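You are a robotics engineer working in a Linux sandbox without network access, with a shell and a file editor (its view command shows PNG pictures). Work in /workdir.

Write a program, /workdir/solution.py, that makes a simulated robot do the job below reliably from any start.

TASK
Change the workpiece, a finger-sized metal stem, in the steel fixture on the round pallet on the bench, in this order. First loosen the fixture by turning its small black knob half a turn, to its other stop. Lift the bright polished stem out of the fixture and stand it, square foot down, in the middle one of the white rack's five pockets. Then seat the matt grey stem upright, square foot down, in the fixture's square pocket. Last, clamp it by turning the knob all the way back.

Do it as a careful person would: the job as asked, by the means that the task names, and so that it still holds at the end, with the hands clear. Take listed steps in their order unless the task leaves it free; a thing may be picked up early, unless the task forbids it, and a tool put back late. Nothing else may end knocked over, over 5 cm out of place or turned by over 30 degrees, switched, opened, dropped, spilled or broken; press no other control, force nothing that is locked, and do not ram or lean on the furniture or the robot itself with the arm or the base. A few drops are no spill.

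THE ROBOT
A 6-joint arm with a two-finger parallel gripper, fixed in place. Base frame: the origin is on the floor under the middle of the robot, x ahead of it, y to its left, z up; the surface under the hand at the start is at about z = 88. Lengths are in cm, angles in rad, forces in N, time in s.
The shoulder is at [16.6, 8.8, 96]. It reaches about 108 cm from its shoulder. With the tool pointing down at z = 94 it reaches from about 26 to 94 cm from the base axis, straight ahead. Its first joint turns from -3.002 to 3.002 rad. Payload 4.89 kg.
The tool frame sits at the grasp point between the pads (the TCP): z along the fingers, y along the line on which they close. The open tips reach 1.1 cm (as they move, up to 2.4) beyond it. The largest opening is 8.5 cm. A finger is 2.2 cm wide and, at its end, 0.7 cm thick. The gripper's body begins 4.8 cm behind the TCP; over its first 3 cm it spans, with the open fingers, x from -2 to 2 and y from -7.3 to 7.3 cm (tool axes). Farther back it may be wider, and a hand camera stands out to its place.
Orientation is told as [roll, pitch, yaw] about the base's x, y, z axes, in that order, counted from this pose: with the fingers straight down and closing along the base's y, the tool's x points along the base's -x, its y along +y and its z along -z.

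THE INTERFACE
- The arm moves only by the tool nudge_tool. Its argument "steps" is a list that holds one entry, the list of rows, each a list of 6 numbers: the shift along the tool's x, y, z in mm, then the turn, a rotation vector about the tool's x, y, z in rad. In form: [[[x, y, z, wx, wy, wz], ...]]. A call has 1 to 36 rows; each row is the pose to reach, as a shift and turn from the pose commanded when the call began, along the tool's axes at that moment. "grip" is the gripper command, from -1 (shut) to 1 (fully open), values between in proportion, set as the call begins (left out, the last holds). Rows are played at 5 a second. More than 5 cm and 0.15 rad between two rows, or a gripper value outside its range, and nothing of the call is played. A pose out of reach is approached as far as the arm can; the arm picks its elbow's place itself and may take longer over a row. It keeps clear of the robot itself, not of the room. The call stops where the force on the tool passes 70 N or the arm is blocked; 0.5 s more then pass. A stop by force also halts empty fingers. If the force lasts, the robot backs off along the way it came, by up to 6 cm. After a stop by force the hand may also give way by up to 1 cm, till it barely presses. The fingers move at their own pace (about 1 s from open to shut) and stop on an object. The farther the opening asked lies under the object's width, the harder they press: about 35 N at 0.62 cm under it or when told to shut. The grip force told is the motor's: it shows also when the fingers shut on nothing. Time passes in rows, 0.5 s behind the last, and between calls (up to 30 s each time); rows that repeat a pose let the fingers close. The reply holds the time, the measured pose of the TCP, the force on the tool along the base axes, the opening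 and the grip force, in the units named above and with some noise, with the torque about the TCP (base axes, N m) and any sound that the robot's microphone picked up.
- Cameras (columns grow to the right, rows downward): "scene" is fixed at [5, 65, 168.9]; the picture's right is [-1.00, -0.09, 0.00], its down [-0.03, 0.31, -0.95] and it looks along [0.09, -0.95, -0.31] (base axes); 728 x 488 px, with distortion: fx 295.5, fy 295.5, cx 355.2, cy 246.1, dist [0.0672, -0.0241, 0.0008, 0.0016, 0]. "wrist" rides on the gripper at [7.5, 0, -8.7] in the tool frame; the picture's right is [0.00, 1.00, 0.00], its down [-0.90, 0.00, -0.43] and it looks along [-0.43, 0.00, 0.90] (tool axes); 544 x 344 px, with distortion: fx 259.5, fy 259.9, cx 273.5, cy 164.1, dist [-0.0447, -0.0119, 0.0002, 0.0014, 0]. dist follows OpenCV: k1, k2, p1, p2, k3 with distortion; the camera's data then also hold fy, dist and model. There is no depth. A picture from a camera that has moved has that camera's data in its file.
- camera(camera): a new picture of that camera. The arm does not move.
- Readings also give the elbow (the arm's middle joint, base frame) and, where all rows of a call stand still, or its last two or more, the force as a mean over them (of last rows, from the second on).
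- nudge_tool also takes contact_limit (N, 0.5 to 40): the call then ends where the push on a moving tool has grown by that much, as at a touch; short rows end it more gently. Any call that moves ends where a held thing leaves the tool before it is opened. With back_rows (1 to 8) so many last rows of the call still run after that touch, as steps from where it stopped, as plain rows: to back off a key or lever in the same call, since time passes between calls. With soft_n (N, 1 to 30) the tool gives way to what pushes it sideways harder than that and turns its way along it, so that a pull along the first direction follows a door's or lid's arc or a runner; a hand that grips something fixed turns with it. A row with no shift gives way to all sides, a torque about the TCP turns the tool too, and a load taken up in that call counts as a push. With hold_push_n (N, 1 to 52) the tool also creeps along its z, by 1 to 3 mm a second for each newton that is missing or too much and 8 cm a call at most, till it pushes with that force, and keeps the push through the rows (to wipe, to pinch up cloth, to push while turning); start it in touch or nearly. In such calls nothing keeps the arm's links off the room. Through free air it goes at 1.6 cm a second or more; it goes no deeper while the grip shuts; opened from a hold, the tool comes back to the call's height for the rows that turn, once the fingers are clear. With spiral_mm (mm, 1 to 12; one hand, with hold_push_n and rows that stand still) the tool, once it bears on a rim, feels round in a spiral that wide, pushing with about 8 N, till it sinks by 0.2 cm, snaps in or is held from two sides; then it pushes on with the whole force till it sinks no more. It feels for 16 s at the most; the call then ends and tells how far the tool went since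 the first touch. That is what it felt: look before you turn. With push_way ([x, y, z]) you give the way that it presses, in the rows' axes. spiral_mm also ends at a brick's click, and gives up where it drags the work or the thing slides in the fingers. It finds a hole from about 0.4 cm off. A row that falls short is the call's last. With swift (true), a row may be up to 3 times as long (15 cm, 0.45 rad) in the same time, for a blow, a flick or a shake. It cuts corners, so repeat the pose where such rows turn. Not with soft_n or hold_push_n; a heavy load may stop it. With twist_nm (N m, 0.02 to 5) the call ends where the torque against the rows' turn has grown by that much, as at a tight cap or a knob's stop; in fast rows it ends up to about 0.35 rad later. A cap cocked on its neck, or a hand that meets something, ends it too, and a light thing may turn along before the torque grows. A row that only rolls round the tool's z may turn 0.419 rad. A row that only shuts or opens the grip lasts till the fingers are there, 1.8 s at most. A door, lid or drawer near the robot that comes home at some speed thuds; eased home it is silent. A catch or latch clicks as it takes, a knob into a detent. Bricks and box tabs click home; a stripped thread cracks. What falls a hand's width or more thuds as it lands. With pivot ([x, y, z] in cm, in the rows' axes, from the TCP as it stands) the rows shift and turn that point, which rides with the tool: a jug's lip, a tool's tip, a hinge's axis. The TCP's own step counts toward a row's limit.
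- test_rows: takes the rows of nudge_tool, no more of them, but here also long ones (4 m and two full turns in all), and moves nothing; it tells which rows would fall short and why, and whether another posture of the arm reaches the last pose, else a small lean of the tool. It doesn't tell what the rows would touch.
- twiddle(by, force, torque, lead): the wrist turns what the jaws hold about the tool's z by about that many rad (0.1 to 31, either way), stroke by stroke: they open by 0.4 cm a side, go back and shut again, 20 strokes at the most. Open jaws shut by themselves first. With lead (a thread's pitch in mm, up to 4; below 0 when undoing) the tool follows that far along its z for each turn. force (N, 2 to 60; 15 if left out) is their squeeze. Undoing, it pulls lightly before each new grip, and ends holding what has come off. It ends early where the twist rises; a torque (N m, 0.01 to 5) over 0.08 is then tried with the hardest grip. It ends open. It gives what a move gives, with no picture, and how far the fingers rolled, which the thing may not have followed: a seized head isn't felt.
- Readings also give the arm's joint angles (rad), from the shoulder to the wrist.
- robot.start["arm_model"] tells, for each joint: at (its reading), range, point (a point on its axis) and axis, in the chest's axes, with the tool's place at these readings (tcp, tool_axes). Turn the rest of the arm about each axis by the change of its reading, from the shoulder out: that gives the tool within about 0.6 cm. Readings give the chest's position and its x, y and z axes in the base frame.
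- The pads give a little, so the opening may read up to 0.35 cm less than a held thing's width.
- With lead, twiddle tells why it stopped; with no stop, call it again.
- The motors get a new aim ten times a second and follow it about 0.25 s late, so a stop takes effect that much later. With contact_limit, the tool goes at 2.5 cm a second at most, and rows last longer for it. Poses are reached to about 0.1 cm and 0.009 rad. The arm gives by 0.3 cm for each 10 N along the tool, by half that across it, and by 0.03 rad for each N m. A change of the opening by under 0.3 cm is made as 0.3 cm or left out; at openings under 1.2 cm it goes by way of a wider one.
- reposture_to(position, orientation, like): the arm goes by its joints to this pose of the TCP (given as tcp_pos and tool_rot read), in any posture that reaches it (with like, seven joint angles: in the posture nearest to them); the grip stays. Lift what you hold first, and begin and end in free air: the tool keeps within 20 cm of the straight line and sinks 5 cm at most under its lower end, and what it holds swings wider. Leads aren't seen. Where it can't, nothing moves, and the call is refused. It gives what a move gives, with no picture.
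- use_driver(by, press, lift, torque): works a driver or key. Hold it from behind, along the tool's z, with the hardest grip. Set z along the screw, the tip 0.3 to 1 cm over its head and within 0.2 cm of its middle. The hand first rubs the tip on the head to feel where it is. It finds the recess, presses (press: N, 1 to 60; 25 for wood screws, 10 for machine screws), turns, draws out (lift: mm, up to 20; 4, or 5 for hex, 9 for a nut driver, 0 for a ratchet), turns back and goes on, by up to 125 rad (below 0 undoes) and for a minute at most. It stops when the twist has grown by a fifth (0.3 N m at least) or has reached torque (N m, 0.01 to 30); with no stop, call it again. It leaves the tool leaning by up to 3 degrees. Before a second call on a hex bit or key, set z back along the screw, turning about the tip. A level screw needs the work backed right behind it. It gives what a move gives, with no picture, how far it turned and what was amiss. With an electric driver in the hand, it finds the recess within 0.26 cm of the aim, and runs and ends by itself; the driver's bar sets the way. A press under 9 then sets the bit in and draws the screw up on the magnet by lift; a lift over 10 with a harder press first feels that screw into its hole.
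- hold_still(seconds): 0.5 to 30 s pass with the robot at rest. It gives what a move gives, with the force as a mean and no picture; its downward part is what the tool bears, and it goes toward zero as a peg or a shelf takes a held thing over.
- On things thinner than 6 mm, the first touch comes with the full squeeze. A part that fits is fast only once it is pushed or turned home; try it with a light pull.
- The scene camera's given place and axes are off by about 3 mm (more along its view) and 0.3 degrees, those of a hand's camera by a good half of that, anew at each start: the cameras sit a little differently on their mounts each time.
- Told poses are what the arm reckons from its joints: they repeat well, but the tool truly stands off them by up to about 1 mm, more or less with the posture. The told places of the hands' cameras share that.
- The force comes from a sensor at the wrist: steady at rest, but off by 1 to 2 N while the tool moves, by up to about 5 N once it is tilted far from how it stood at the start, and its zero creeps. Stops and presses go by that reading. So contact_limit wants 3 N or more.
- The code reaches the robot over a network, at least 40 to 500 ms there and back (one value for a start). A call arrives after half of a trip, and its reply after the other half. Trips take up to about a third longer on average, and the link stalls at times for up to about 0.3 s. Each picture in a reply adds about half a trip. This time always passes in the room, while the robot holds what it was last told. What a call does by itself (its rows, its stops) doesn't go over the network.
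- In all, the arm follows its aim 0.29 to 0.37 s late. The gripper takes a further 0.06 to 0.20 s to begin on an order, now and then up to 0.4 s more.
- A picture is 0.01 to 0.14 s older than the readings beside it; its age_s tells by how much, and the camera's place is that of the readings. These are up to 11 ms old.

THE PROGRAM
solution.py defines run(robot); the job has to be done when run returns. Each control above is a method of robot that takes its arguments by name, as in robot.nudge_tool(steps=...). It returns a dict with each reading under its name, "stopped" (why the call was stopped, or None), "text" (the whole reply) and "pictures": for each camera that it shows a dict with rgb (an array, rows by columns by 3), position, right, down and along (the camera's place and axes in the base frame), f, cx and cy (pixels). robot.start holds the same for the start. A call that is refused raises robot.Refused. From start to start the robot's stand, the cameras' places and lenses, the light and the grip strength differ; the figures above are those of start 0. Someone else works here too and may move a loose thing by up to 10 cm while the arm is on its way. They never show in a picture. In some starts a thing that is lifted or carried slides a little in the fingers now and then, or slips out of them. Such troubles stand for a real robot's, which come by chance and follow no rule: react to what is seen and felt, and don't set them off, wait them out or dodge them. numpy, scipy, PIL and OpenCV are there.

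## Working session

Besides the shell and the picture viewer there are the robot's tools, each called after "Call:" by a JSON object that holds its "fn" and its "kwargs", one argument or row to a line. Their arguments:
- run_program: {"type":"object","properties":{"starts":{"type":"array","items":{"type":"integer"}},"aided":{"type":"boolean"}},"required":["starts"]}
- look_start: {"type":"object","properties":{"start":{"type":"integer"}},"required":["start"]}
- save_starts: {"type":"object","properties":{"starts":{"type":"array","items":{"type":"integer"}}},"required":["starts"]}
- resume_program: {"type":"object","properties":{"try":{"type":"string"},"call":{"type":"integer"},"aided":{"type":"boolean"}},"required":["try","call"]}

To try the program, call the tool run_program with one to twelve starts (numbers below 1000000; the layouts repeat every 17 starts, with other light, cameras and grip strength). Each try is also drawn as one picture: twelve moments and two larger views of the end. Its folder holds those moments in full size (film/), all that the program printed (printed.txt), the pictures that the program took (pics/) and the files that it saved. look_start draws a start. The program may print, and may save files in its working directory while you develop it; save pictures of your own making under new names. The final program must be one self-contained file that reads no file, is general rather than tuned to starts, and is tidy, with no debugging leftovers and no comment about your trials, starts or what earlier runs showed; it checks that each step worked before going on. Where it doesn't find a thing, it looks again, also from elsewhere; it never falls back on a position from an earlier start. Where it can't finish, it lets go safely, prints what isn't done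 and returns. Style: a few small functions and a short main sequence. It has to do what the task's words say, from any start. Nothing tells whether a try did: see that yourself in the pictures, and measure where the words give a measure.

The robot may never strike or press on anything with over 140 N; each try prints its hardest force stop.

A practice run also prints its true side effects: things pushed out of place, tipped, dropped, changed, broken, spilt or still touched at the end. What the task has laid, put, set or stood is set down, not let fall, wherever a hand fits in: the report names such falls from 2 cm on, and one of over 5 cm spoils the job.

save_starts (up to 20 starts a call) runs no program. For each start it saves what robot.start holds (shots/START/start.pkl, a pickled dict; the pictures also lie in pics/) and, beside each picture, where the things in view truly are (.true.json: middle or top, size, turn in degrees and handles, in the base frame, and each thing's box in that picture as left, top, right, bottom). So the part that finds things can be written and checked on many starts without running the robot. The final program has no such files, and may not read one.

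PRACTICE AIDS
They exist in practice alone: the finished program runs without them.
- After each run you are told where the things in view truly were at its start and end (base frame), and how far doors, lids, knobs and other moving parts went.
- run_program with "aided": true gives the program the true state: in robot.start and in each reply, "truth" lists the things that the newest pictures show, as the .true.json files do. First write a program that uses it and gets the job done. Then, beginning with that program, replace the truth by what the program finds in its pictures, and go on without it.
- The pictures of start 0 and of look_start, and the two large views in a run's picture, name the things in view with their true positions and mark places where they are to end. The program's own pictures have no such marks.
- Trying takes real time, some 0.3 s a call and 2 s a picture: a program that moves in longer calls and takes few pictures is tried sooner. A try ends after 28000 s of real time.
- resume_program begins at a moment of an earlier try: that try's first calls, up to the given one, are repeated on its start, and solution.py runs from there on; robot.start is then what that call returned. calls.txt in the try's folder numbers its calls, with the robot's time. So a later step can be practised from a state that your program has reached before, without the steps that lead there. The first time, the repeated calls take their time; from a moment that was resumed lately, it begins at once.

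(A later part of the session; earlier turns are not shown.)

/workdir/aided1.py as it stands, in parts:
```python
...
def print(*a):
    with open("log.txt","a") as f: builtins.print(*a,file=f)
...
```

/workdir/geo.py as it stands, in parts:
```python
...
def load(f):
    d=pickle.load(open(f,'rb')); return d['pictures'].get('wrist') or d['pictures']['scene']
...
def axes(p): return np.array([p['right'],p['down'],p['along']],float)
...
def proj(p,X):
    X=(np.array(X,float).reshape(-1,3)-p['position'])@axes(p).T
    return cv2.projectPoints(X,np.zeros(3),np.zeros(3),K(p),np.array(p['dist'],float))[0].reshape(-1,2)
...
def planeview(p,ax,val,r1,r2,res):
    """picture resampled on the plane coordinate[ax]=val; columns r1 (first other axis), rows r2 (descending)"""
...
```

Call:
{"fn": "resume_program", "kwargs": {
  "try": "008_start5",
  "call": 70,
  "aided": true
}}

```text
start 5: the program ran to its end; ended at 203 s after 75 calls; force stops 0; side effects: none; picture: runs/009_start5/film.png
truly, at the start (base frame, cm): fixture knob middle [80.7, 6.6, 102.6], turned to -0.0 degrees (shut 0.0, open 180.0); bright stem middle [89.2, 6.7, 104.9], turned 90.0 degrees; finished rack third pocket top [58.5, 5.0, 88.8], turned -90.0 degrees; matt stem middle [68.4, 4.9, 92.6], turned -90.0 degrees; fixture pocket top [89.0, 6.6, 101.0], turned 90.0 degrees; gauge pin middle [62.0, 23.0, 91.8], turned -90.0 degrees; finished rack middle [58.5, 5.0, 89.2], turned -90.0 degrees; gauge pin middle [62.0, 27.0, 91.8], turned -90.0 degrees; gauge pin middle [62.0, 31.0, 91.8], turned -90.0 degrees; pin holder middle [62.0, 29.0, 89.4], turned -90.0 degrees
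truly, at the end (base frame, cm): fixture knob middle [80.7, 6.6, 102.6], turned to 180.0 degrees (shut 0.0, open 180.0); bright stem middle [58.7, 5.2, 92.6], turned 90.0 degrees; finished rack third pocket top [58.5, 5.0, 88.8], turned -90.0 degrees; matt stem middle [58.4, 12.4, 94.2], turned -90.0 degrees; fixture pocket top [89.0, 6.6, 101.0], turned 90.0 degrees; fixture jaw middle [86.7, 6.6, 101.7], slid to 0.52 (shut 0.0, open 0.5); fixture pallet middle [85.0, 7.0, 96.6], turned 90.0 degrees; steel parts dish middle [93.0, -12.5, 90.1], turned -90.0 degrees; raw rack middle [68.5, 5.0, 89.2], turned -90.0 degrees; oil pad tin middle [83.0, -21.5, 89.1], turned -90.0 degrees; gauge pin middle [62.0, 23.0, 91.8], turned -90.0 degrees; finished rack middle [58.5, 5.0, 89.2], turned -90.0 degrees; oil dauber middle [95.0, -24.2, 91.4], turned -90.0 degrees; gauge pin middle [62.0, 27.0, 91.8], turned -90.0 degrees; digital scale middle [65.3, -18.0, 88.9], turned -90.0 degrees; gauge pin middle [62.0, 31.0, 91.8], turned -90.0 degrees
truly, parts that move: fixture knob turns from 0 (shut) to 180 (open) degrees: -0 at the start, -0 to 180 on the way, 180 at the end; digital scale tare button slides from 0 (shut) to 2 (open) mm: -0 at the start, -0 to -0 on the way, -0 at the end; right bench drawer slides from 0 (shut) to 360 (open) mm: 0 at the start, 0 to 0 on the way, 0 at the end; fixture jaw slides from 0 (shut) to 5 (open) mm: 5.2 at the start, 5.2 to 5.2 on the way, 5.2 at the end
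```

```bash
cd /workdir; python3 - <<'EOF'
from geo import *
ims=[]
for n in ['s0','s1','s2','s3','s4','s5','s6','s7']:
    p=load(f'runs/009_start5/{n}.pkl'); u,v=proj(p,[58.5,12.5,91.0])[0].round().astype(int); print(n,u,v)
    ims.append(cv2.resize(p['rgb'][v-30:v+30,u-30:u+30,::-1],(360,360),interpolation=cv2.INTER_CUBIC))
for n in ['p0','p2','p4','p5']:
    p=load(f'runs/009_start5/{n}.pkl'); u,v=proj(p,[88.8,6.6,102])[0].round().astype(int); print(n,u,v)
    ims.append(cv2.resize(p['rgb'][v-45:v+45,u-45:u+45,::-1],(360,360),interpolation=cv2.INTER_CUBIC))
cv2.imwrite('tmp/c1.png',np.vstack([np.hstack(ims[i:i+4]) for i in (0,4,8)]))
EOF
```

```text
s0 276 107
s1 276 115
s2 275 109
s3 273 108
s4 273 116
s5 271 110
s6 276 107
s7 274 105
p0 274 121
p2 277 124
p4 271 122
p5 272 124
```

View /workdir/tmp/c1.png

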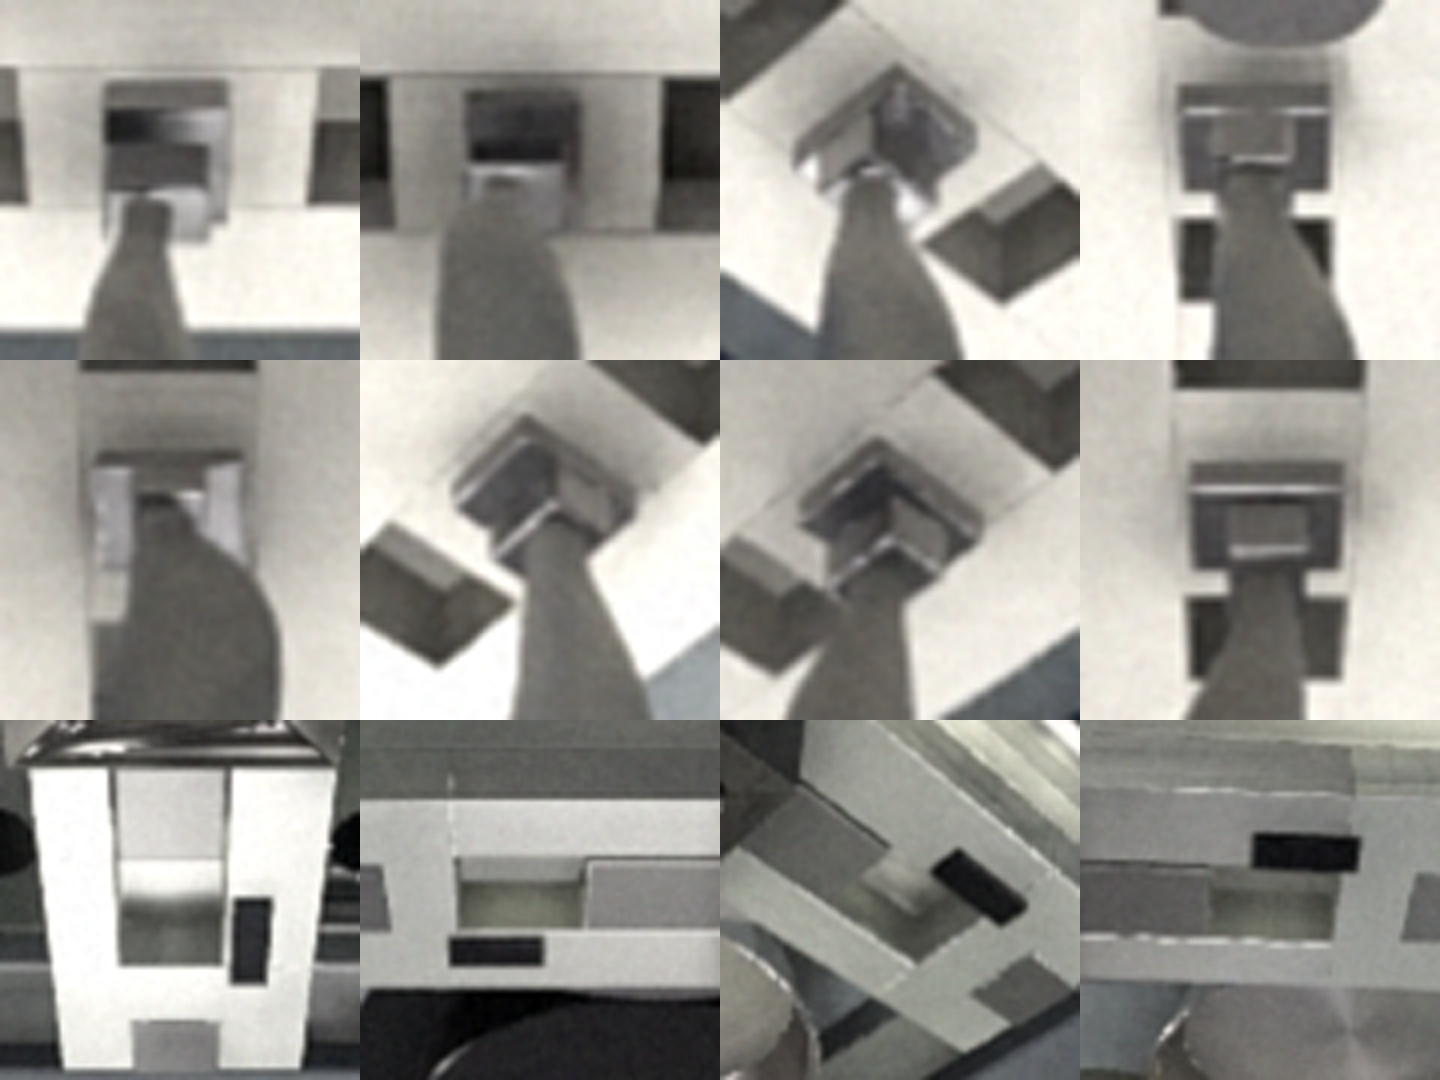

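```bash
cd /workdir; cat > fitmodel.py <<'EOF'
from geo import *
from scipy.optimize import least_squares
from scipy.spatial.transform import Rotation as Rot
from scipy.ndimage import map_coordinates, gaussian_filter
def adj(p,m):
    q=dict(p); A=axes(p); q['position']=np.array(p['position'])+m[:3]@A; A=Rot.from_rotvec(m[3:6]).as_matrix()@A
    q['right'],q['down'],q['along']=A; return q
P={n:load(f'runs/009_start5/{n}.pkl') for n in ['s0','s1','s2','s3','s4','s5','s6','s7','s8','p0','p1','p2','p3','p4','p5']}
C=dict(s0=(276,107,0,0),s1=(276,115,1,0),s2=(275,109,2,0),s3=(273,108,3,0),s4=(273,116,0,1),s5=(271,110,1,1),s6=(276,107,2,1),s7=(274,105,3,1),p0=(274,121,0,2),p2=(277,124,1,2),p4=(271,122,2,2),p5=(272,124,3,2))
def px(n,x,y):
    u,v,c,r=C[n]; h=30 if n[0]=='s' else 45; k=360/2/h
    return np.array([u-h+(x-360*c+.5)/k-.5,v-h+(y-360*r+.5)/k-.5])
names='x0 x1 y0 y1 h bx0 bx1 by0 by1 bh  wall jaw py0 py1 top end oy0 oy1 dx0 dx1 dy0 dy1 ex0 ey0 ey1'.split()
x0=[57.6,59.4,11.8,13.2,90.85,58.05,58.95,11.8,13,91.6, 89.9,87.9,5.85,7.35,102.3,92,4.6,8.6,88.5,90.1,7.4,8,91,5.9,7.3]
O=[('s0',105,80,'x0 y0 Z'),('s0',227,80,'x0 y1 Z'),('s0',106,109,'x0 y0 h'),('s0',229,109,'x0 y1 h'),('s0',227,222,'x1 y1 h'),('s0',105,143,'bx0 by0 h'),('s0',208,143,'bx0 by1 h'),('s0',106,190,'bx0 by0 bh'),('s0',209,190,'bx0 by1 bh'),('s0',108,242,'bx1 by0 bh'),('s0',208,242,'bx1 by1 bh'),
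('s1',466,90,'x0 y0 Z'),('s1',579,90,'x0 y1 Z'),('s1',469,164,'bx0 by0 bh'),('s1',562,163,'bx0 by1 bh'),
('s3',1178,86,'x1 y0 Z'),('s3',1330,86,'x0 y0 Z'),('s3',1178,109,'x1 y0 h'),('s3',1332,109,'x0 y0 h'),('s3',1178,192,'x1 y1 h'),('s3',1330,192,'x0 y1 h'),('s3',1292,158,'bx0 by0 bh'),('s3',1212,158,'bx1 by0 bh'),
('s7',1190,463,'x0 y1 Z'),('s7',1342,463,'x1 y1 Z'),('s7',1190,490,'x0 y1 h'),('s7',1342,490,'x1 y1 h'),('s7',1192,568,'x0 y0 h'),('s7',1340,568,'x1 y0 h'),('s7',1230,551,'bx0 by1 bh'),('s7',1308,549,'bx1 by1 bh'),
('s2',896,62,'x0 y0 Z'),('s5',524,412,'x1 y0 Z'),('s6',876,435,'x0 y1 Z'),
('p0',121,966,'wall py0 top'),('p0',224,966,'wall py1 top'),('p0',118,858,'jaw py0 top'),('p0',227,858,'jaw py1 top'),('p0',233,898,'dx0 dy0 top'),('p0',272,898,'dx0 dy1 top'),('p0',230,984,'dx1 dy0 top'),('p0',266,984,'dx1 dy1 top'),('p0',62,1069,'end oy0 top'),('p0',310,1069,'end oy1 top'),('p0',133,1020,'ex0 ey0 top'),('p0',219,1020,'ex0 ey1 top'),
('p2',456,857,'wall py0 top'),('p2',459,928,'wall py1 top'),('p2',586,929,'jaw py1 top'),('p2',586,859,'jaw py0 top'),('p2',449,937,'dx1 dy0 top'),('p2',543,937,'dx0 dy0 top'),('p2',450,966,'dx1 dy1 top'),('p2',543,966,'dx0 dy1 top'),('p2',385,868,'ex0 ey0 top'),('p2',390,930,'ex0 ey1 top'),
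('p5',1333,938,'wall py0 top'),('p5',1209,938,'jaw py0 top'),('p5',1209,867,'jaw py1 top'),('p5',1253,833,'dx0 dy1 top'),('p5',1360,836,'dx1 dy1 top'),('p5',1253,867,'dx0 dy0 top'),('p5',1357,870,'dx1 dy0 top'),
('p4',912,968,'wall py0 top'),('p4',957,848,'dx0 dy1 top'),('p4',1027,903,'dx1 dy1 top'),('p4',932,870,'dx0 dy0 top'),('p4',1002,925,'dx1 dy0 top')]
def res(x):
    d=dict(zip(names,x)); d['Z']=90.4; m=x[len(names):]
    return np.r_[np.concatenate([proj(adj(P[n],m),[d[k] for k in s.split()])[0]-px(n,u,v) for n,u,v,s in O]),m[:3]/0.4,m[3:]/0.008]
if __name__=='__main__':
    r=least_squares(res,np.r_[x0,np.zeros(6)],loss='soft_l1',f_scale=0.5)
    print({n:round(float(v),2) for n,v in zip(names,r.x)},r.x[-6:].round(4),np.sqrt(np.mean(r.fun**2)))
    np.save('tmp/mount5.npy',r.x[-6:])
    m=r.x[-6:]; d=dict(zip(names,r.x)); cx=(d['x0']+d['x1'])/2; cy=(d['y0']+d['y1'])/2; print(cx,cy)
EOF
python3 fitmodel.py; python3 - <<'EOF'
from fitmodel import *
m=np.load('tmp/mount5.npy')
ims=[planeview(adj(P['s0'],m),0,58.5,(10.5,14.5),(90,99),0.0125),planeview(adj(P['s3'],m),1,12.4,(56.5,60.5),(90,99),0.0125),planeview(adj(P['s7'],m),1,12.4,(56.5,60.5),(90,99),0.0125)]
t=[planeview(adj(P[n],m),2,98.1,(57,61),(11,14),0.0125)[:240,:320] for n in ['s0','s1','s4']]
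cv2.imwrite('tmp/c1.png',np.hstack([i[:720,:320] for i in ims]+[np.vstack(t)]))
EOF
```

```text
{'x0': 57.71, 'x1': 59.43, 'y0': 11.7, 'y1': 13.0, 'h': 90.81, 'bx0': 58.17, 'bx1': 59.01, 'by0': 11.71, 'by1': 12.8, 'bh': 91.52, 'wall': 90.02, 'jaw': 88.06, 'py0': 5.76, 'py1': 7.27, 'top': 102.17, 'end': 92.24, 'oy0': 4.69, 'oy1': 8.8, 'dx0': 88.71, 'dx1': 90.24, 'dy0': 7.38, 'dy1': 7.95, 'ex0': 91.11, 'ey0': 5.91, 'ey1': 7.24} [-0.0041  0.0783 -0.0414  0.0018 -0.0025 -0.001 ] 0.4240191042231834
58.5676451985236 12.347984252610454
```

View /workdir/tmp/c1.png

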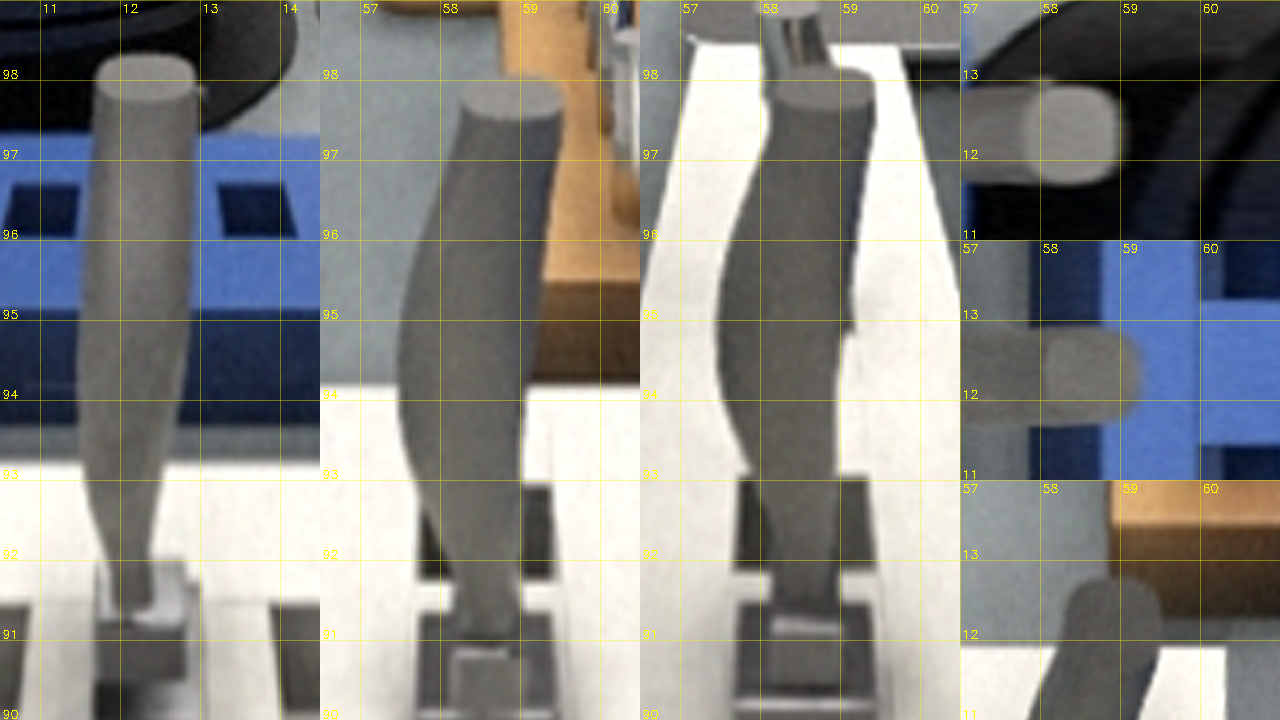

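```bash
cd /workdir
python3 - <<'EOF'
from fitmodel import *
m=np.load('tmp/mount5.npy')
f=adj(load('runs/008_start5/f0.pkl'),m)
a=planeview(f,2,98.5,(73,97),(-1,15),0.03); b=planeview(f,2,104.2,(78,88),(2.6,10.6),0.03)[:266]; c=planeview(f,2,101,(78,88),(2.6,10.6),0.03)[:266]
top=np.hstack([a[:532],np.vstack([b,c])])
p=load('runs/008_start5/w0.pkl'); q=load('runs/008_start5/o.pkl')
A=cv2.resize(q['rgb'][195:295,110:200,::-1],None,fx=4,fy=4,interpolation=cv2.INTER_CUBIC); B=cv2.resize(q['rgb'][195:295,350:440,::-1],None,fx=4,fy=4,interpolation=cv2.INTER_CUBIC)
r=load('runs/008_start5/b0.pkl'); Cc=cv2.resize(r['rgb'][180:280,205:305,::-1],None,fx=4,fy=4,interpolation=cv2.INTER_CUBIC)
bot=np.hstack([A,B,Cc]); bot=(255*(bot/255.)**0.6).astype('uint8'); bot=cv2.copyMakeBorder(bot,0,0,0,top.shape[1]-bot.shape[1],0)
cv2.imwrite('tmp/c1.png',np.vstack([top,bot]))
import pickle
d=pickle.load(open('runs/008_start5/o.pkl','rb')); print(d['tcp_pos'],d['tool_rot'],q['position'],q['along'],d['gripper_width'])
EOF
```

```text
[60.04, 5.02, 124.0] [-0.004, 0.0, 0.0] [ 52.56   4.96 132.65] [ 0.4294 -0.0023 -0.9031] 8.53
```

View /workdir/tmp/c1.png

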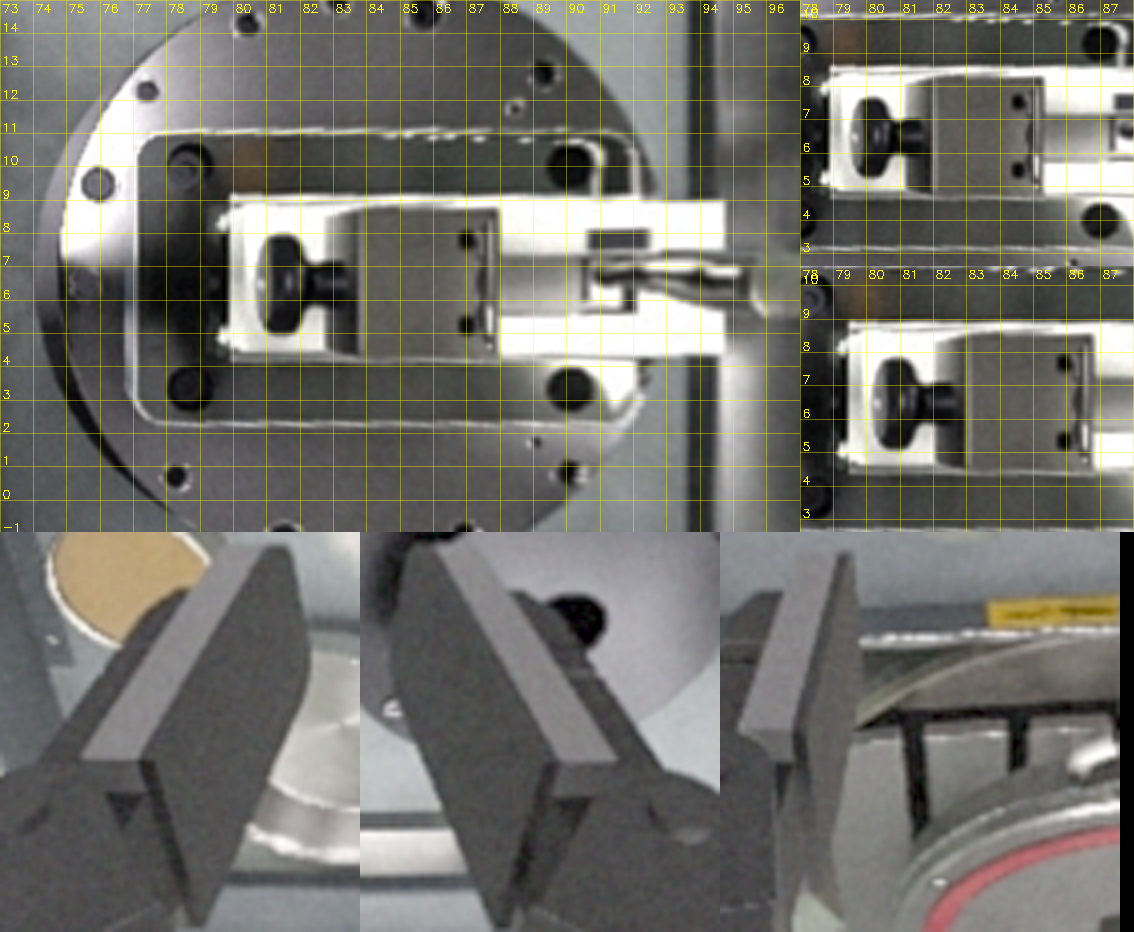

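```bash
cd /workdir; ls; cat lib_motion.py; cat geo.py
```

```text
aided1.py
crop.py
fitmodel.py
geo.py
lib_motion.py
mont.py
pics
runs
shots
solution.py
start0
tmp
import numpy as np, cv2, pickle
from scipy.spatial.transform import Rotation as Rot
R0 = np.diag([-1.0, 1.0, -1.0])
X,Y,Z=np.eye(3)
import builtins
def print(*a):
    with open("log.txt","a") as f: builtins.print(*a,file=f)
def rot_of(rpy): return Rot.from_euler("xyz", rpy).as_matrix() @ R0
def rpy_of(R): return Rot.from_matrix(R @ R0).as_euler("xyz")
def about(axis, a): return Rot.from_rotvec(np.array(axis,float)*a).as_matrix()
def G(w): return float(np.clip(w/4.25-1,-1,1))
class Arm:
    def __init__(s, robot):
        s.robot=robot; s.last=robot.start; s.sync(); s.verbose=False
    def sync(s):
        s.p=np.array(s.last["tcp_pos"],float); s.R=rot_of(s.last["tool_rot"])
    def play(s,poses,**kw):
        rows=[[float(v) for v in np.r_[10*s.R.T@(p-s.p),Rot.from_matrix(s.R.T@R).as_rotvec()]] for p,R in poses]
        s.last=s.robot.nudge_tool(steps=[rows],**kw)
        s.p,s.R=poses[-1]
        l=s.last
        print("t",l["t"],"go",np.round(s.p,2),np.round(rpy_of(s.R),3),kw,"->",l["tcp_pos"],l["tool_rot"],"F",l["wrist_force"],"M",l["moment"],"w",l["gripper_width"],l["grasp_force"],l["stopped"])
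        extra=[x for x in l["text"].split("\n") if x.split(":")[0] not in ("t","tcp_pos","tool_rot","wrist_force","moment","gripper_width","grasp_force","joint angles","elbow","chest position","chest axes","joints allow a turn about the tool's z of")]
        if extra: print("    ",extra)
        if l["stopped"] or np.linalg.norm(s.p-l["tcp_pos"])>0.4: s.sync()
        return l
    def go(s,p,R=None,step=4.0,turn=0.13,hold=1,**kw):
        R=s.R if R is None else R; p=np.array(p,float)
        w=Rot.from_matrix(s.R.T@R).as_rotvec()
        n=int(max(1,np.ceil(np.linalg.norm(p-s.p)/step),np.ceil(np.linalg.norm(w)/turn)))
        poses=[(s.p+(p-s.p)*i/n,s.R@about(w,i/n)) for i in range(1,n+1)]
        poses+=[poses[-1]]*hold
        while poses:
            l=s.play(poses[:36],**kw); poses=poses[36:]
            if l["stopped"]: break
        return l
    def swing(s,c,axis,ang,turn=0.08,hold=1,**kw):
        n=int(np.ceil(abs(ang)/turn))
        poses=[(c+about(axis,ang*i/n)@(s.p-c),about(axis,ang*i/n)@s.R) for i in range(1,n+1)]
        return s.play(poses+[poses[-1]]*hold,**kw)
    def grip(s,w): return s.play([(s.p,s.R)]*3,grip=G(w))
    def snap(s,name,cam="wrist"):
        r=s.robot.camera(camera=cam)
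        r={**s.last,**r}
        pickle.dump(r,open(f"{name}.pkl","wb"))
        return r
def truth(r): return {t["name"]:t for t in r["truth"]}
import numpy as np,cv2,pickle
def load(f):
    d=pickle.load(open(f,'rb')); return d['pictures'].get('wrist') or d['pictures']['scene']
def K(p): return np.array([[p['f'],0,p['cx']],[0,p['fy'],p['cy']],[0,0,1.]])
def axes(p): return np.array([p['right'],p['down'],p['along']],float)
def ray(p,uv):
    n=cv2.undistortPoints(np.array(uv,float).reshape(-1,1,2),K(p),np.array(p['dist'],float)).reshape(-1,2)
    d=np.c_[n,np.ones(len(n))]@axes(p); return d/np.linalg.norm(d,axis=1)[:,None]
def onplane(p,uv,ax,val):
    d=ray(p,uv); c=np.array(p['position']); return c+d*((val-c[ax])/d[:,ax])[:,None]
def proj(p,X):
    X=(np.array(X,float).reshape(-1,3)-p['position'])@axes(p).T
    return cv2.projectPoints(X,np.zeros(3),np.zeros(3),K(p),np.array(p['dist'],float))[0].reshape(-1,2)
def tri(*obs):
    A=np.zeros((3,3));b=np.zeros(3)
    for p,uv in obs:
        d=ray(p,uv)[0];M=np.eye(3)-np.outer(d,d);A+=M;b+=M@p['position']
    X=np.linalg.solve(A,b); return X.round(2),[np.round(np.linalg.norm(proj(p,X)[0]-uv),1) for p,uv in obs]
def planeview(p,ax,val,r1,r2,res):
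    """picture resampled on the plane coordinate[ax]=val; columns r1 (first other axis), rows r2 (descending)"""
    a=np.arange(*r1,res); b=np.arange(r2[1],r2[0],-res); A,B=np.meshgrid(a,b)
    o=[i for i in range(3) if i!=ax]; X=np.zeros(A.shape+(3,)); X[...,ax]=val; X[...,o[0]]=A; X[...,o[1]]=B
    uv=proj(p,X).reshape(A.shape+(2,)).astype('f')
    im=cv2.remap(p['rgb'][:,:,::-1].copy(),uv[...,0],uv[...,1],cv2.INTER_CUBIC)
    for v in range(int(np.ceil(r1[0])),int(r1[1])+1):
        x=int((v-r1[0])/res); im[:,x:x+1]=(im[:,x:x+1]*0.6+np.array([0,100,100])); cv2.putText(im,str(v),(x+2,12),0,0.4,(0,255,255))
    for v in range(int(np.ceil(r2[0])),int(r2[1])+1):
        y=int((r2[1]-v)/res); im[y:y+1]=(im[y:y+1]*0.6+np.array([0,100,100])); cv2.putText(im,str(v),(2,y-2),0,0.4,(0,255,255))
    return im
```

```bash
cd /workdir; cat aided1.py; cat fitmodel.py; cat crop.py mont.py; ls runs; ls runs/008_start0
```

```text
import numpy as np, cv2, pickle
from scipy.spatial.transform import Rotation as Rot
R0 = np.diag([-1.0, 1.0, -1.0])
X,Y,Z=np.eye(3)
import builtins
def print(*a):
    with open("log.txt","a") as f: builtins.print(*a,file=f)
def rot_of(rpy): return Rot.from_euler("xyz", rpy).as_matrix() @ R0
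def rpy_of(R): return Rot.from_matrix(R @ R0).as_euler("xyz")
def about(axis, a): return Rot.from_rotvec(np.array(axis,float)*a).as_matrix()
def G(w): return float(np.clip(w/4.25-1,-1,1))
class Arm:
    def __init__(s, robot):
        s.robot=robot; s.last=robot.start; s.sync(); s.verbose=False
    def sync(s):
        s.p=np.array(s.last["tcp_pos"],float); s.R=rot_of(s.last["tool_rot"])
    def play(s,poses,**kw):
        rows=[[float(v) for v in np.r_[10*s.R.T@(p-s.p),Rot.from_matrix(s.R.T@R).as_rotvec()]] for p,R in poses]
        s.last=s.robot.nudge_tool(steps=[rows],**kw)
        s.p,s.R=poses[-1]
        l=s.last
        print("t",l["t"],"go",np.round(s.p,2),np.round(rpy_of(s.R),3),kw,"->",l["tcp_pos"],l["tool_rot"],"F",l["wrist_force"],"M",l["moment"],"w",l["gripper_width"],l["grasp_force"],l["stopped"])
        extra=[x for x in l["text"].split("\n") if x.split(":")[0] not in ("t","tcp_pos","tool_rot","wrist_force","moment","gripper_width","grasp_force","joint angles","elbow","chest position","chest axes","joints allow a turn about the tool's z of")]
        if extra: print("    ",extra)
        if l["stopped"] or np.linalg.norm(s.p-l["tcp_pos"])>0.4: s.sync()
        return l
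    def go(s,p,R=None,step=4.0,turn=0.13,hold=1,**kw):
        R=s.R if R is None else R; p=np.array(p,float)
        w=Rot.from_matrix(s.R.T@R).as_rotvec()
        n=int(max(1,np.ceil(np.linalg.norm(p-s.p)/step),np.ceil(np.linalg.norm(w)/turn)))
        poses=[(s.p+(p-s.p)*i/n,s.R@about(w,i/n)) for i in range(1,n+1)]
        poses+=[poses[-1]]*hold
        while poses:
            l=s.play(poses[:36],**kw); poses=poses[36:]
            if l["stopped"]: break
        return l
    def swing(s,c,axis,ang,turn=0.08,hold=1,**kw):
        n=int(np.ceil(abs(ang)/turn))
        poses=[(c+about(axis,ang*i/n)@(s.p-c),about(axis,ang*i/n)@s.R) for i in range(1,n+1)]
        return s.play(poses+[poses[-1]]*hold,**kw)
    def grip(s,w): return s.play([(s.p,s.R)]*3,grip=G(w))
    def snap(s,name,cam="wrist"):
        r=s.robot.camera(camera=cam)
        r={**s.last,**r}
        pickle.dump(r,open(f"{name}.pkl","wb"))
        return r
def truth(r): return {t["name"]:t for t in r["truth"]}
def tr(r,tag):
    T=truth(r)
    print("TR",tag,r["t"],r["tcp_pos"],"w",r["gripper_width"],r["grasp_force"]," | ".join(f"{n}:{t['centre']} {t.get('yaw','')} {t.get('tilt','')} {t.get('now','')}" for n,t in T.items() if n in("bright stem","matt stem","fixture knob","raw rack","finished rack","fixture pallet")))
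    return T
def knob(a,c,sgn,tag):
    a.go([a.p[0],a.p[1],max(a.p[2],114)])
    a.go(c+[0,0,11],R0,grip=G(3.5))
    a.go(c+[0,0,1.9],step=1,contact_limit=5)
    th=0.42
    a.swing(c,X,sgn*th)
    for k in range(4):
        a.grip(2.4 if k==3 else 2.0)
        l=a.swing(c,X,-2*sgn*th,turn=0.07)
        a.grip(3.5)
        if k<3: a.swing(c,X,2*sgn*th,turn=0.12)
    a.swing(c,X,-rpy_of(a.R)[0])
    a.go(c+[0,0,11],R0)
def move(a,foot,side,dst,tag):
    Rt=about(X,side*0.065)@about(Y,-0.26)@R0
    off=np.array([0,0.54*side,0])+about(X,side*0.065)@np.array([-0.1*side,0,6.3])
    a.go([a.p[0],a.p[1],max(a.p[2],113)])
    a.go(np.r_[(foot+off)[:2],113],Rt,grip=G(3.5))
    a.go(foot+off+[0,0,5]); tr(a.snap(tag+"0"),tag+"0")
    a.go(foot+off,step=1,contact_limit=5)
    a.grip(0); tr(a.snap(tag+"2"),tag+"2")
    a.go(foot+off+[0,0,3],step=0.5,contact_limit=10); tr(a.snap(tag+"3"),tag+"3")
    a.go(np.r_[a.p[:2],112.5])
    a.go(np.r_[(dst+off)[:2],112.5]); tr(a.snap(tag+"4"),tag+"4")
    a.go(dst+off+[0,0,2.5]); tr(a.snap(tag+"5"),tag+"5")
    for dy in (0,0.12,-0.12,0.24,-0.24):
        a.go(dst+off+[0,dy,2.0])
        a.go(dst+off+[0,dy,-0.3],step=0.2,contact_limit=4)
        if a.p[2]<(dst+off)[2]+0.6: break
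    tr(a.snap(tag+"6"),tag+"6 %.2f"%dy)
    a.grip(3.5)
    a.go(a.p+[0,0,6]); tr(a.snap(tag+"7"),tag+"7")
def run(robot):
    a=Arm(robot)
    T=tr(robot.start,"start")
    a.go([60,5,124],R0)
    T=tr(a.snap("o"),"over")
    c=np.array(T["fixture knob"]["handles"][0])
    y=c[1]-1.6
    def kview(n):
        a.go(c+[-3,0,9],about(Y,-0.5)@R0,grip=1.0); a.go(c+[-3,0,4.5],about(Y,-0.7)@R0); tr(a.snap(n),n); a.go(c+[-3,0,11],about(Y,-0.5)@R0)
    a.go(c+[2,0,15],R0); a.snap("f0")
    kview("k0")
    knob(a,c,1,"a")
    kview("k1")
    a.go([60,y,122],R0)
    T=tr(a.snap("o2"),"over")
    a.go(np.array(T["finished rack third pocket"]["top"])+[0,0,14],about(Y,-0.26)@R0); T.update(tr(a.snap("w0"),"w0"))
    move(a,np.array(T["fixture pocket"]["top"])+[0.05,0,0],1,np.array(T["finished rack third pocket"]["top"]),"b")
    a.go([60,y,122],R0)
    T=tr(a.snap("o3"),"over")
    a.go(c+[8.5,0,8],about(Y,-0.26)@R0) if 0 else None
    a.go(c+[8.5,0,11],about(Y,-0.26)@R0); a.go(c+[8.5,0,8]); a.snap("p0")
    move(a,np.array(T["matt stem"]["centre"])+[0.1,0.1,-3.8],-1,np.array(T["fixture pocket"]["top"])+[-0.2,0,0],"m")
    knob(a,c,-1,"b")
    kview("k2")
from geo import *
from scipy.optimize import least_squares
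from scipy.spatial.transform import Rotation as Rot
from scipy.ndimage import map_coordinates, gaussian_filter
def adj(p,m):
    q=dict(p); A=axes(p); q['position']=np.array(p['position'])+m[:3]@A; A=Rot.from_rotvec(m[3:6]).as_matrix()@A
    q['right'],q['down'],q['along']=A; return q
P={n:load(f'runs/009_start5/{n}.pkl') for n in ['s0','s1','s2','s3','s4','s5','s6','s7','s8','p0','p1','p2','p3','p4','p5']}
C=dict(s0=(276,107,0,0),s1=(276,115,1,0),s2=(275,109,2,0),s3=(273,108,3,0),s4=(273,116,0,1),s5=(271,110,1,1),s6=(276,107,2,1),s7=(274,105,3,1),p0=(274,121,0,2),p2=(277,124,1,2),p4=(271,122,2,2),p5=(272,124,3,2))
def px(n,x,y):
    u,v,c,r=C[n]; h=30 if n[0]=='s' else 45; k=360/2/h
    return np.array([u-h+(x-360*c+.5)/k-.5,v-h+(y-360*r+.5)/k-.5])
names='x0 x1 y0 y1 h bx0 bx1 by0 by1 bh  wall jaw py0 py1 top end oy0 oy1 dx0 dx1 dy0 dy1 ex0 ey0 ey1'.split()
x0=[57.6,59.4,11.8,13.2,90.85,58.05,58.95,11.8,13,91.6, 89.9,87.9,5.85,7.35,102.3,92,4.6,8.6,88.5,90.1,7.4,8,91,5.9,7.3]
O=[('s0',105,80,'x0 y0 Z'),('s0',227,80,'x0 y1 Z'),('s0',106,109,'x0 y0 h'),('s0',229,109,'x0 y1 h'),('s0',227,222,'x1 y1 h'),('s0',105,143,'bx0 by0 h'),('s0',208,143,'bx0 by1 h'),('s0',106,190,'bx0 by0 bh'),('s0',209,190,'bx0 by1 bh'),('s0',108,242,'bx1 by0 bh'),('s0',208,242,'bx1 by1 bh'),
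('s1',466,90,'x0 y0 Z'),('s1',579,90,'x0 y1 Z'),('s1',469,164,'bx0 by0 bh'),('s1',562,163,'bx0 by1 bh'),
('s3',1178,86,'x1 y0 Z'),('s3',1330,86,'x0 y0 Z'),('s3',1178,109,'x1 y0 h'),('s3',1332,109,'x0 y0 h'),('s3',1178,192,'x1 y1 h'),('s3',1330,192,'x0 y1 h'),('s3',1292,158,'bx0 by0 bh'),('s3',1212,158,'bx1 by0 bh'),
('s7',1190,463,'x0 y1 Z'),('s7',1342,463,'x1 y1 Z'),('s7',1190,490,'x0 y1 h'),('s7',1342,490,'x1 y1 h'),('s7',1192,568,'x0 y0 h'),('s7',1340,568,'x1 y0 h'),('s7',1230,551,'bx0 by1 bh'),('s7',1308,549,'bx1 by1 bh'),
('s2',896,62,'x0 y0 Z'),('s5',524,412,'x1 y0 Z'),('s6',876,435,'x0 y1 Z'),
('p0',121,966,'wall py0 top'),('p0',224,966,'wall py1 top'),('p0',118,858,'jaw py0 top'),('p0',227,858,'jaw py1 top'),('p0',233,898,'dx0 dy0 top'),('p0',272,898,'dx0 dy1 top'),('p0',230,984,'dx1 dy0 top'),('p0',266,984,'dx1 dy1 top'),('p0',62,1069,'end oy0 top'),('p0',310,1069,'end oy1 top'),('p0',133,1020,'ex0 ey0 top'),('p0',219,1020,'ex0 ey1 top'),
('p2',456,857,'wall py0 top'),('p2',459,928,'wall py1 top'),('p2',586,929,'jaw py1 top'),('p2',586,859,'jaw py0 top'),('p2',449,937,'dx1 dy0 top'),('p2',543,937,'dx0 dy0 top'),('p2',450,966,'dx1 dy1 top'),('p2',543,966,'dx0 dy1 top'),('p2',385,868,'ex0 ey0 top'),('p2',390,930,'ex0 ey1 top'),
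('p5',1333,938,'wall py0 top'),('p5',1209,938,'jaw py0 top'),('p5',1209,867,'jaw py1 top'),('p5',1253,833,'dx0 dy1 top'),('p5',1360,836,'dx1 dy1 top'),('p5',1253,867,'dx0 dy0 top'),('p5',1357,870,'dx1 dy0 top'),
('p4',912,968,'wall py0 top'),('p4',957,848,'dx0 dy1 top'),('p4',1027,903,'dx1 dy1 top'),('p4',932,870,'dx0 dy0 top'),('p4',1002,925,'dx1 dy0 top')]
def res(x):
    d=dict(zip(names,x)); d['Z']=90.4; m=x[len(names):]
    return np.r_[np.concatenate([proj(adj(P[n],m),[d[k] for k in s.split()])[0]-px(n,u,v) for n,u,v,s in O]),m[:3]/0.4,m[3:]/0.008]
if __name__=='__main__':
    r=least_squares(res,np.r_[x0,np.zeros(6)],loss='soft_l1',f_scale=0.5)
    print({n:round(float(v),2) for n,v in zip(names,r.x)},r.x[-6:].round(4),np.sqrt(np.mean(r.fun**2)))
    np.save('tmp/mount5.npy',r.x[-6:])
    m=r.x[-6:]; d=dict(zip(names,r.x)); cx=(d['x0']+d['x1'])/2; cy=(d['y0']+d['y1'])/2; print(cx,cy)
import sys,pickle,cv2,numpy as np
# crop.py out size cols file:x:y:half ...
out=sys.argv[1]; S=int(sys.argv[2]); cols=int(sys.argv[3]); ims=[]
for a in sys.argv[4:]:
    f,x,y,h=a.split(':'); x,y,h=int(x),int(y),int(h)
    if f.endswith('.pkl'):
        d=pickle.load(open(f,'rb')); im=list(d['pictures'].values())[0]['rgb'][:,:,::-1]
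    else: im=cv2.imread(f)
    im=cv2.copyMakeBorder(im,200,200,200,200,0)
    c=cv2.resize(im[200+y-h:200+y+h,200+x-h:200+x+h],(S,S),interpolation=cv2.INTER_CUBIC)
    cv2.putText(c,a[-30:],(5,15),0,0.5,(0,255,255),1); ims.append(c)
while len(ims)%cols: ims.append(ims[0]*0)
cv2.imwrite(out,np.vstack([np.hstack(ims[i:i+cols]) for i in range(0,len(ims),cols)]))
import sys,pickle,cv2,numpy as np
out=sys.argv[1]; sc=float(sys.argv[2]); cols=int(sys.argv[3]); ims=[]
for f in sys.argv[4:]:
    if f.endswith('.pkl'):
        d=pickle.load(open(f,'rb')); im=list(d['pictures'].values())[0]['rgb'][:,:,::-1]
    else: im=cv2.imread(f)
    im=cv2.resize(im,None,fx=sc,fy=sc,interpolation=cv2.INTER_CUBIC)
    if ims: im=cv2.resize(im,ims[0].shape[1::-1])
    cv2.putText(im,f[-28:],(5,15),0,0.5,(0,255,255),1); ims.append(im)
while len(ims)%cols: ims.append(ims[0]*0)
cv2.imwrite(out,np.vstack([np.hstack(ims[i:i+cols]) for i in range(0,len(ims),cols)]))
002_start1
003_start1
004_start2
005_start2
006_start2
006_start3
006_start4
006_start5
007_start2
007_start3
007_start4
008_start0
008_start1
008_start10
008_start11
008_start2
008_start3
008_start4
008_start5
008_start6
008_start7
008_start8
008_start9
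009_start5
b0.pkl
b2.pkl
b3.pkl
b4.pkl
b5.pkl
b6.pkl
b7.pkl
calls.txt
f0.pkl
film
film.png
k0.pkl
k1.pkl
k2.pkl
log.txt
m0.pkl
m2.pkl
m3.pkl
m4.pkl
m5.pkl
m6.pkl
m7.pkl
o.pkl
o2.pkl
o3.pkl
p0.pkl
pics
printed.txt
solution.py
w0.pkl
```

```bash
cd /workdir; R=runs/008_start1; python mont.py tmp/a.png 1.0 3 start0/pics/000_scene.png $R/o.pkl $R/f0.pkl $R/k0.pkl $R/k1.pkl $R/w0.pkl $R/b0.pkl $R/b2.pkl $R/b5.pkl $R/p0.pkl $R/m0.pkl $R/m5.pkl; python -c "
import json;d=json.load(open('start0/pics/000_scene.true.json')) if __import__('os').path.exists('start0/pics/000_scene.true.json') else json.load(open(__import__('glob').glob('shots/0/pics/*scene.true.json')[0]))
for t in (d if isinstance(d,list) else d['things']): print(t)"
```

```text
{'name': 'fixture knob', 'centre': [80.7, 11.6, 102.6], 'handles': [[80.4, 11.6, 102.6]], 'moves': 'turns', 'axis': [-1.0, 0.0, 0.0], 'pivot': [81.0, 11.6, 102.6], 'now': -0.0, 'shut_open': [0.0, 180.0], 'box': [68, 415, 83, 427]}
{'name': 'bright stem', 'centre': [89.2, 11.7, 104.9], 'size': [1.6, 2.1, 7.7], 'yaw': 90.0, 'tilt': 0, 'foot_top_z': [101.0, 108.7], 'box': [34, 398, 48, 423]}
{'name': 'finished rack third pocket', 'top': [58.5, 10.0, 88.8], 'size': [1.7, 2.1], 'yaw': -90.0}
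{'name': 'matt stem', 'centre': [68.4, 9.9, 92.6], 'size': [1.6, 2.1, 7.7], 'yaw': -90.0, 'tilt': 0, 'foot_top_z': [88.8, 96.5], 'box': [127, 435, 141, 458]}
{'name': 'fixture pocket', 'top': [89.0, 11.6, 101.0], 'size': [1.6, 2.0], 'yaw': 90.0}
{'name': 'digital scale tare button', 'centre': [56.7, -18.5, 89.9], 'handles': [[56.7, -18.5, 90.1]], 'moves': 'slides', 'axis': [0.0, 0.0, -1.0], 'now': -0.0, 'shut_open': [0.0, 0.2]}
{'name': 'ink pad', 'centre': [60.5, -31.0, 88.6], 'size': [11.0, 7.4, 1.3], 'yaw': -92.0, 'tilt': 0, 'foot_top_z': [88.0, 89.3], 'box': [223, 347, 254, 369]}
```

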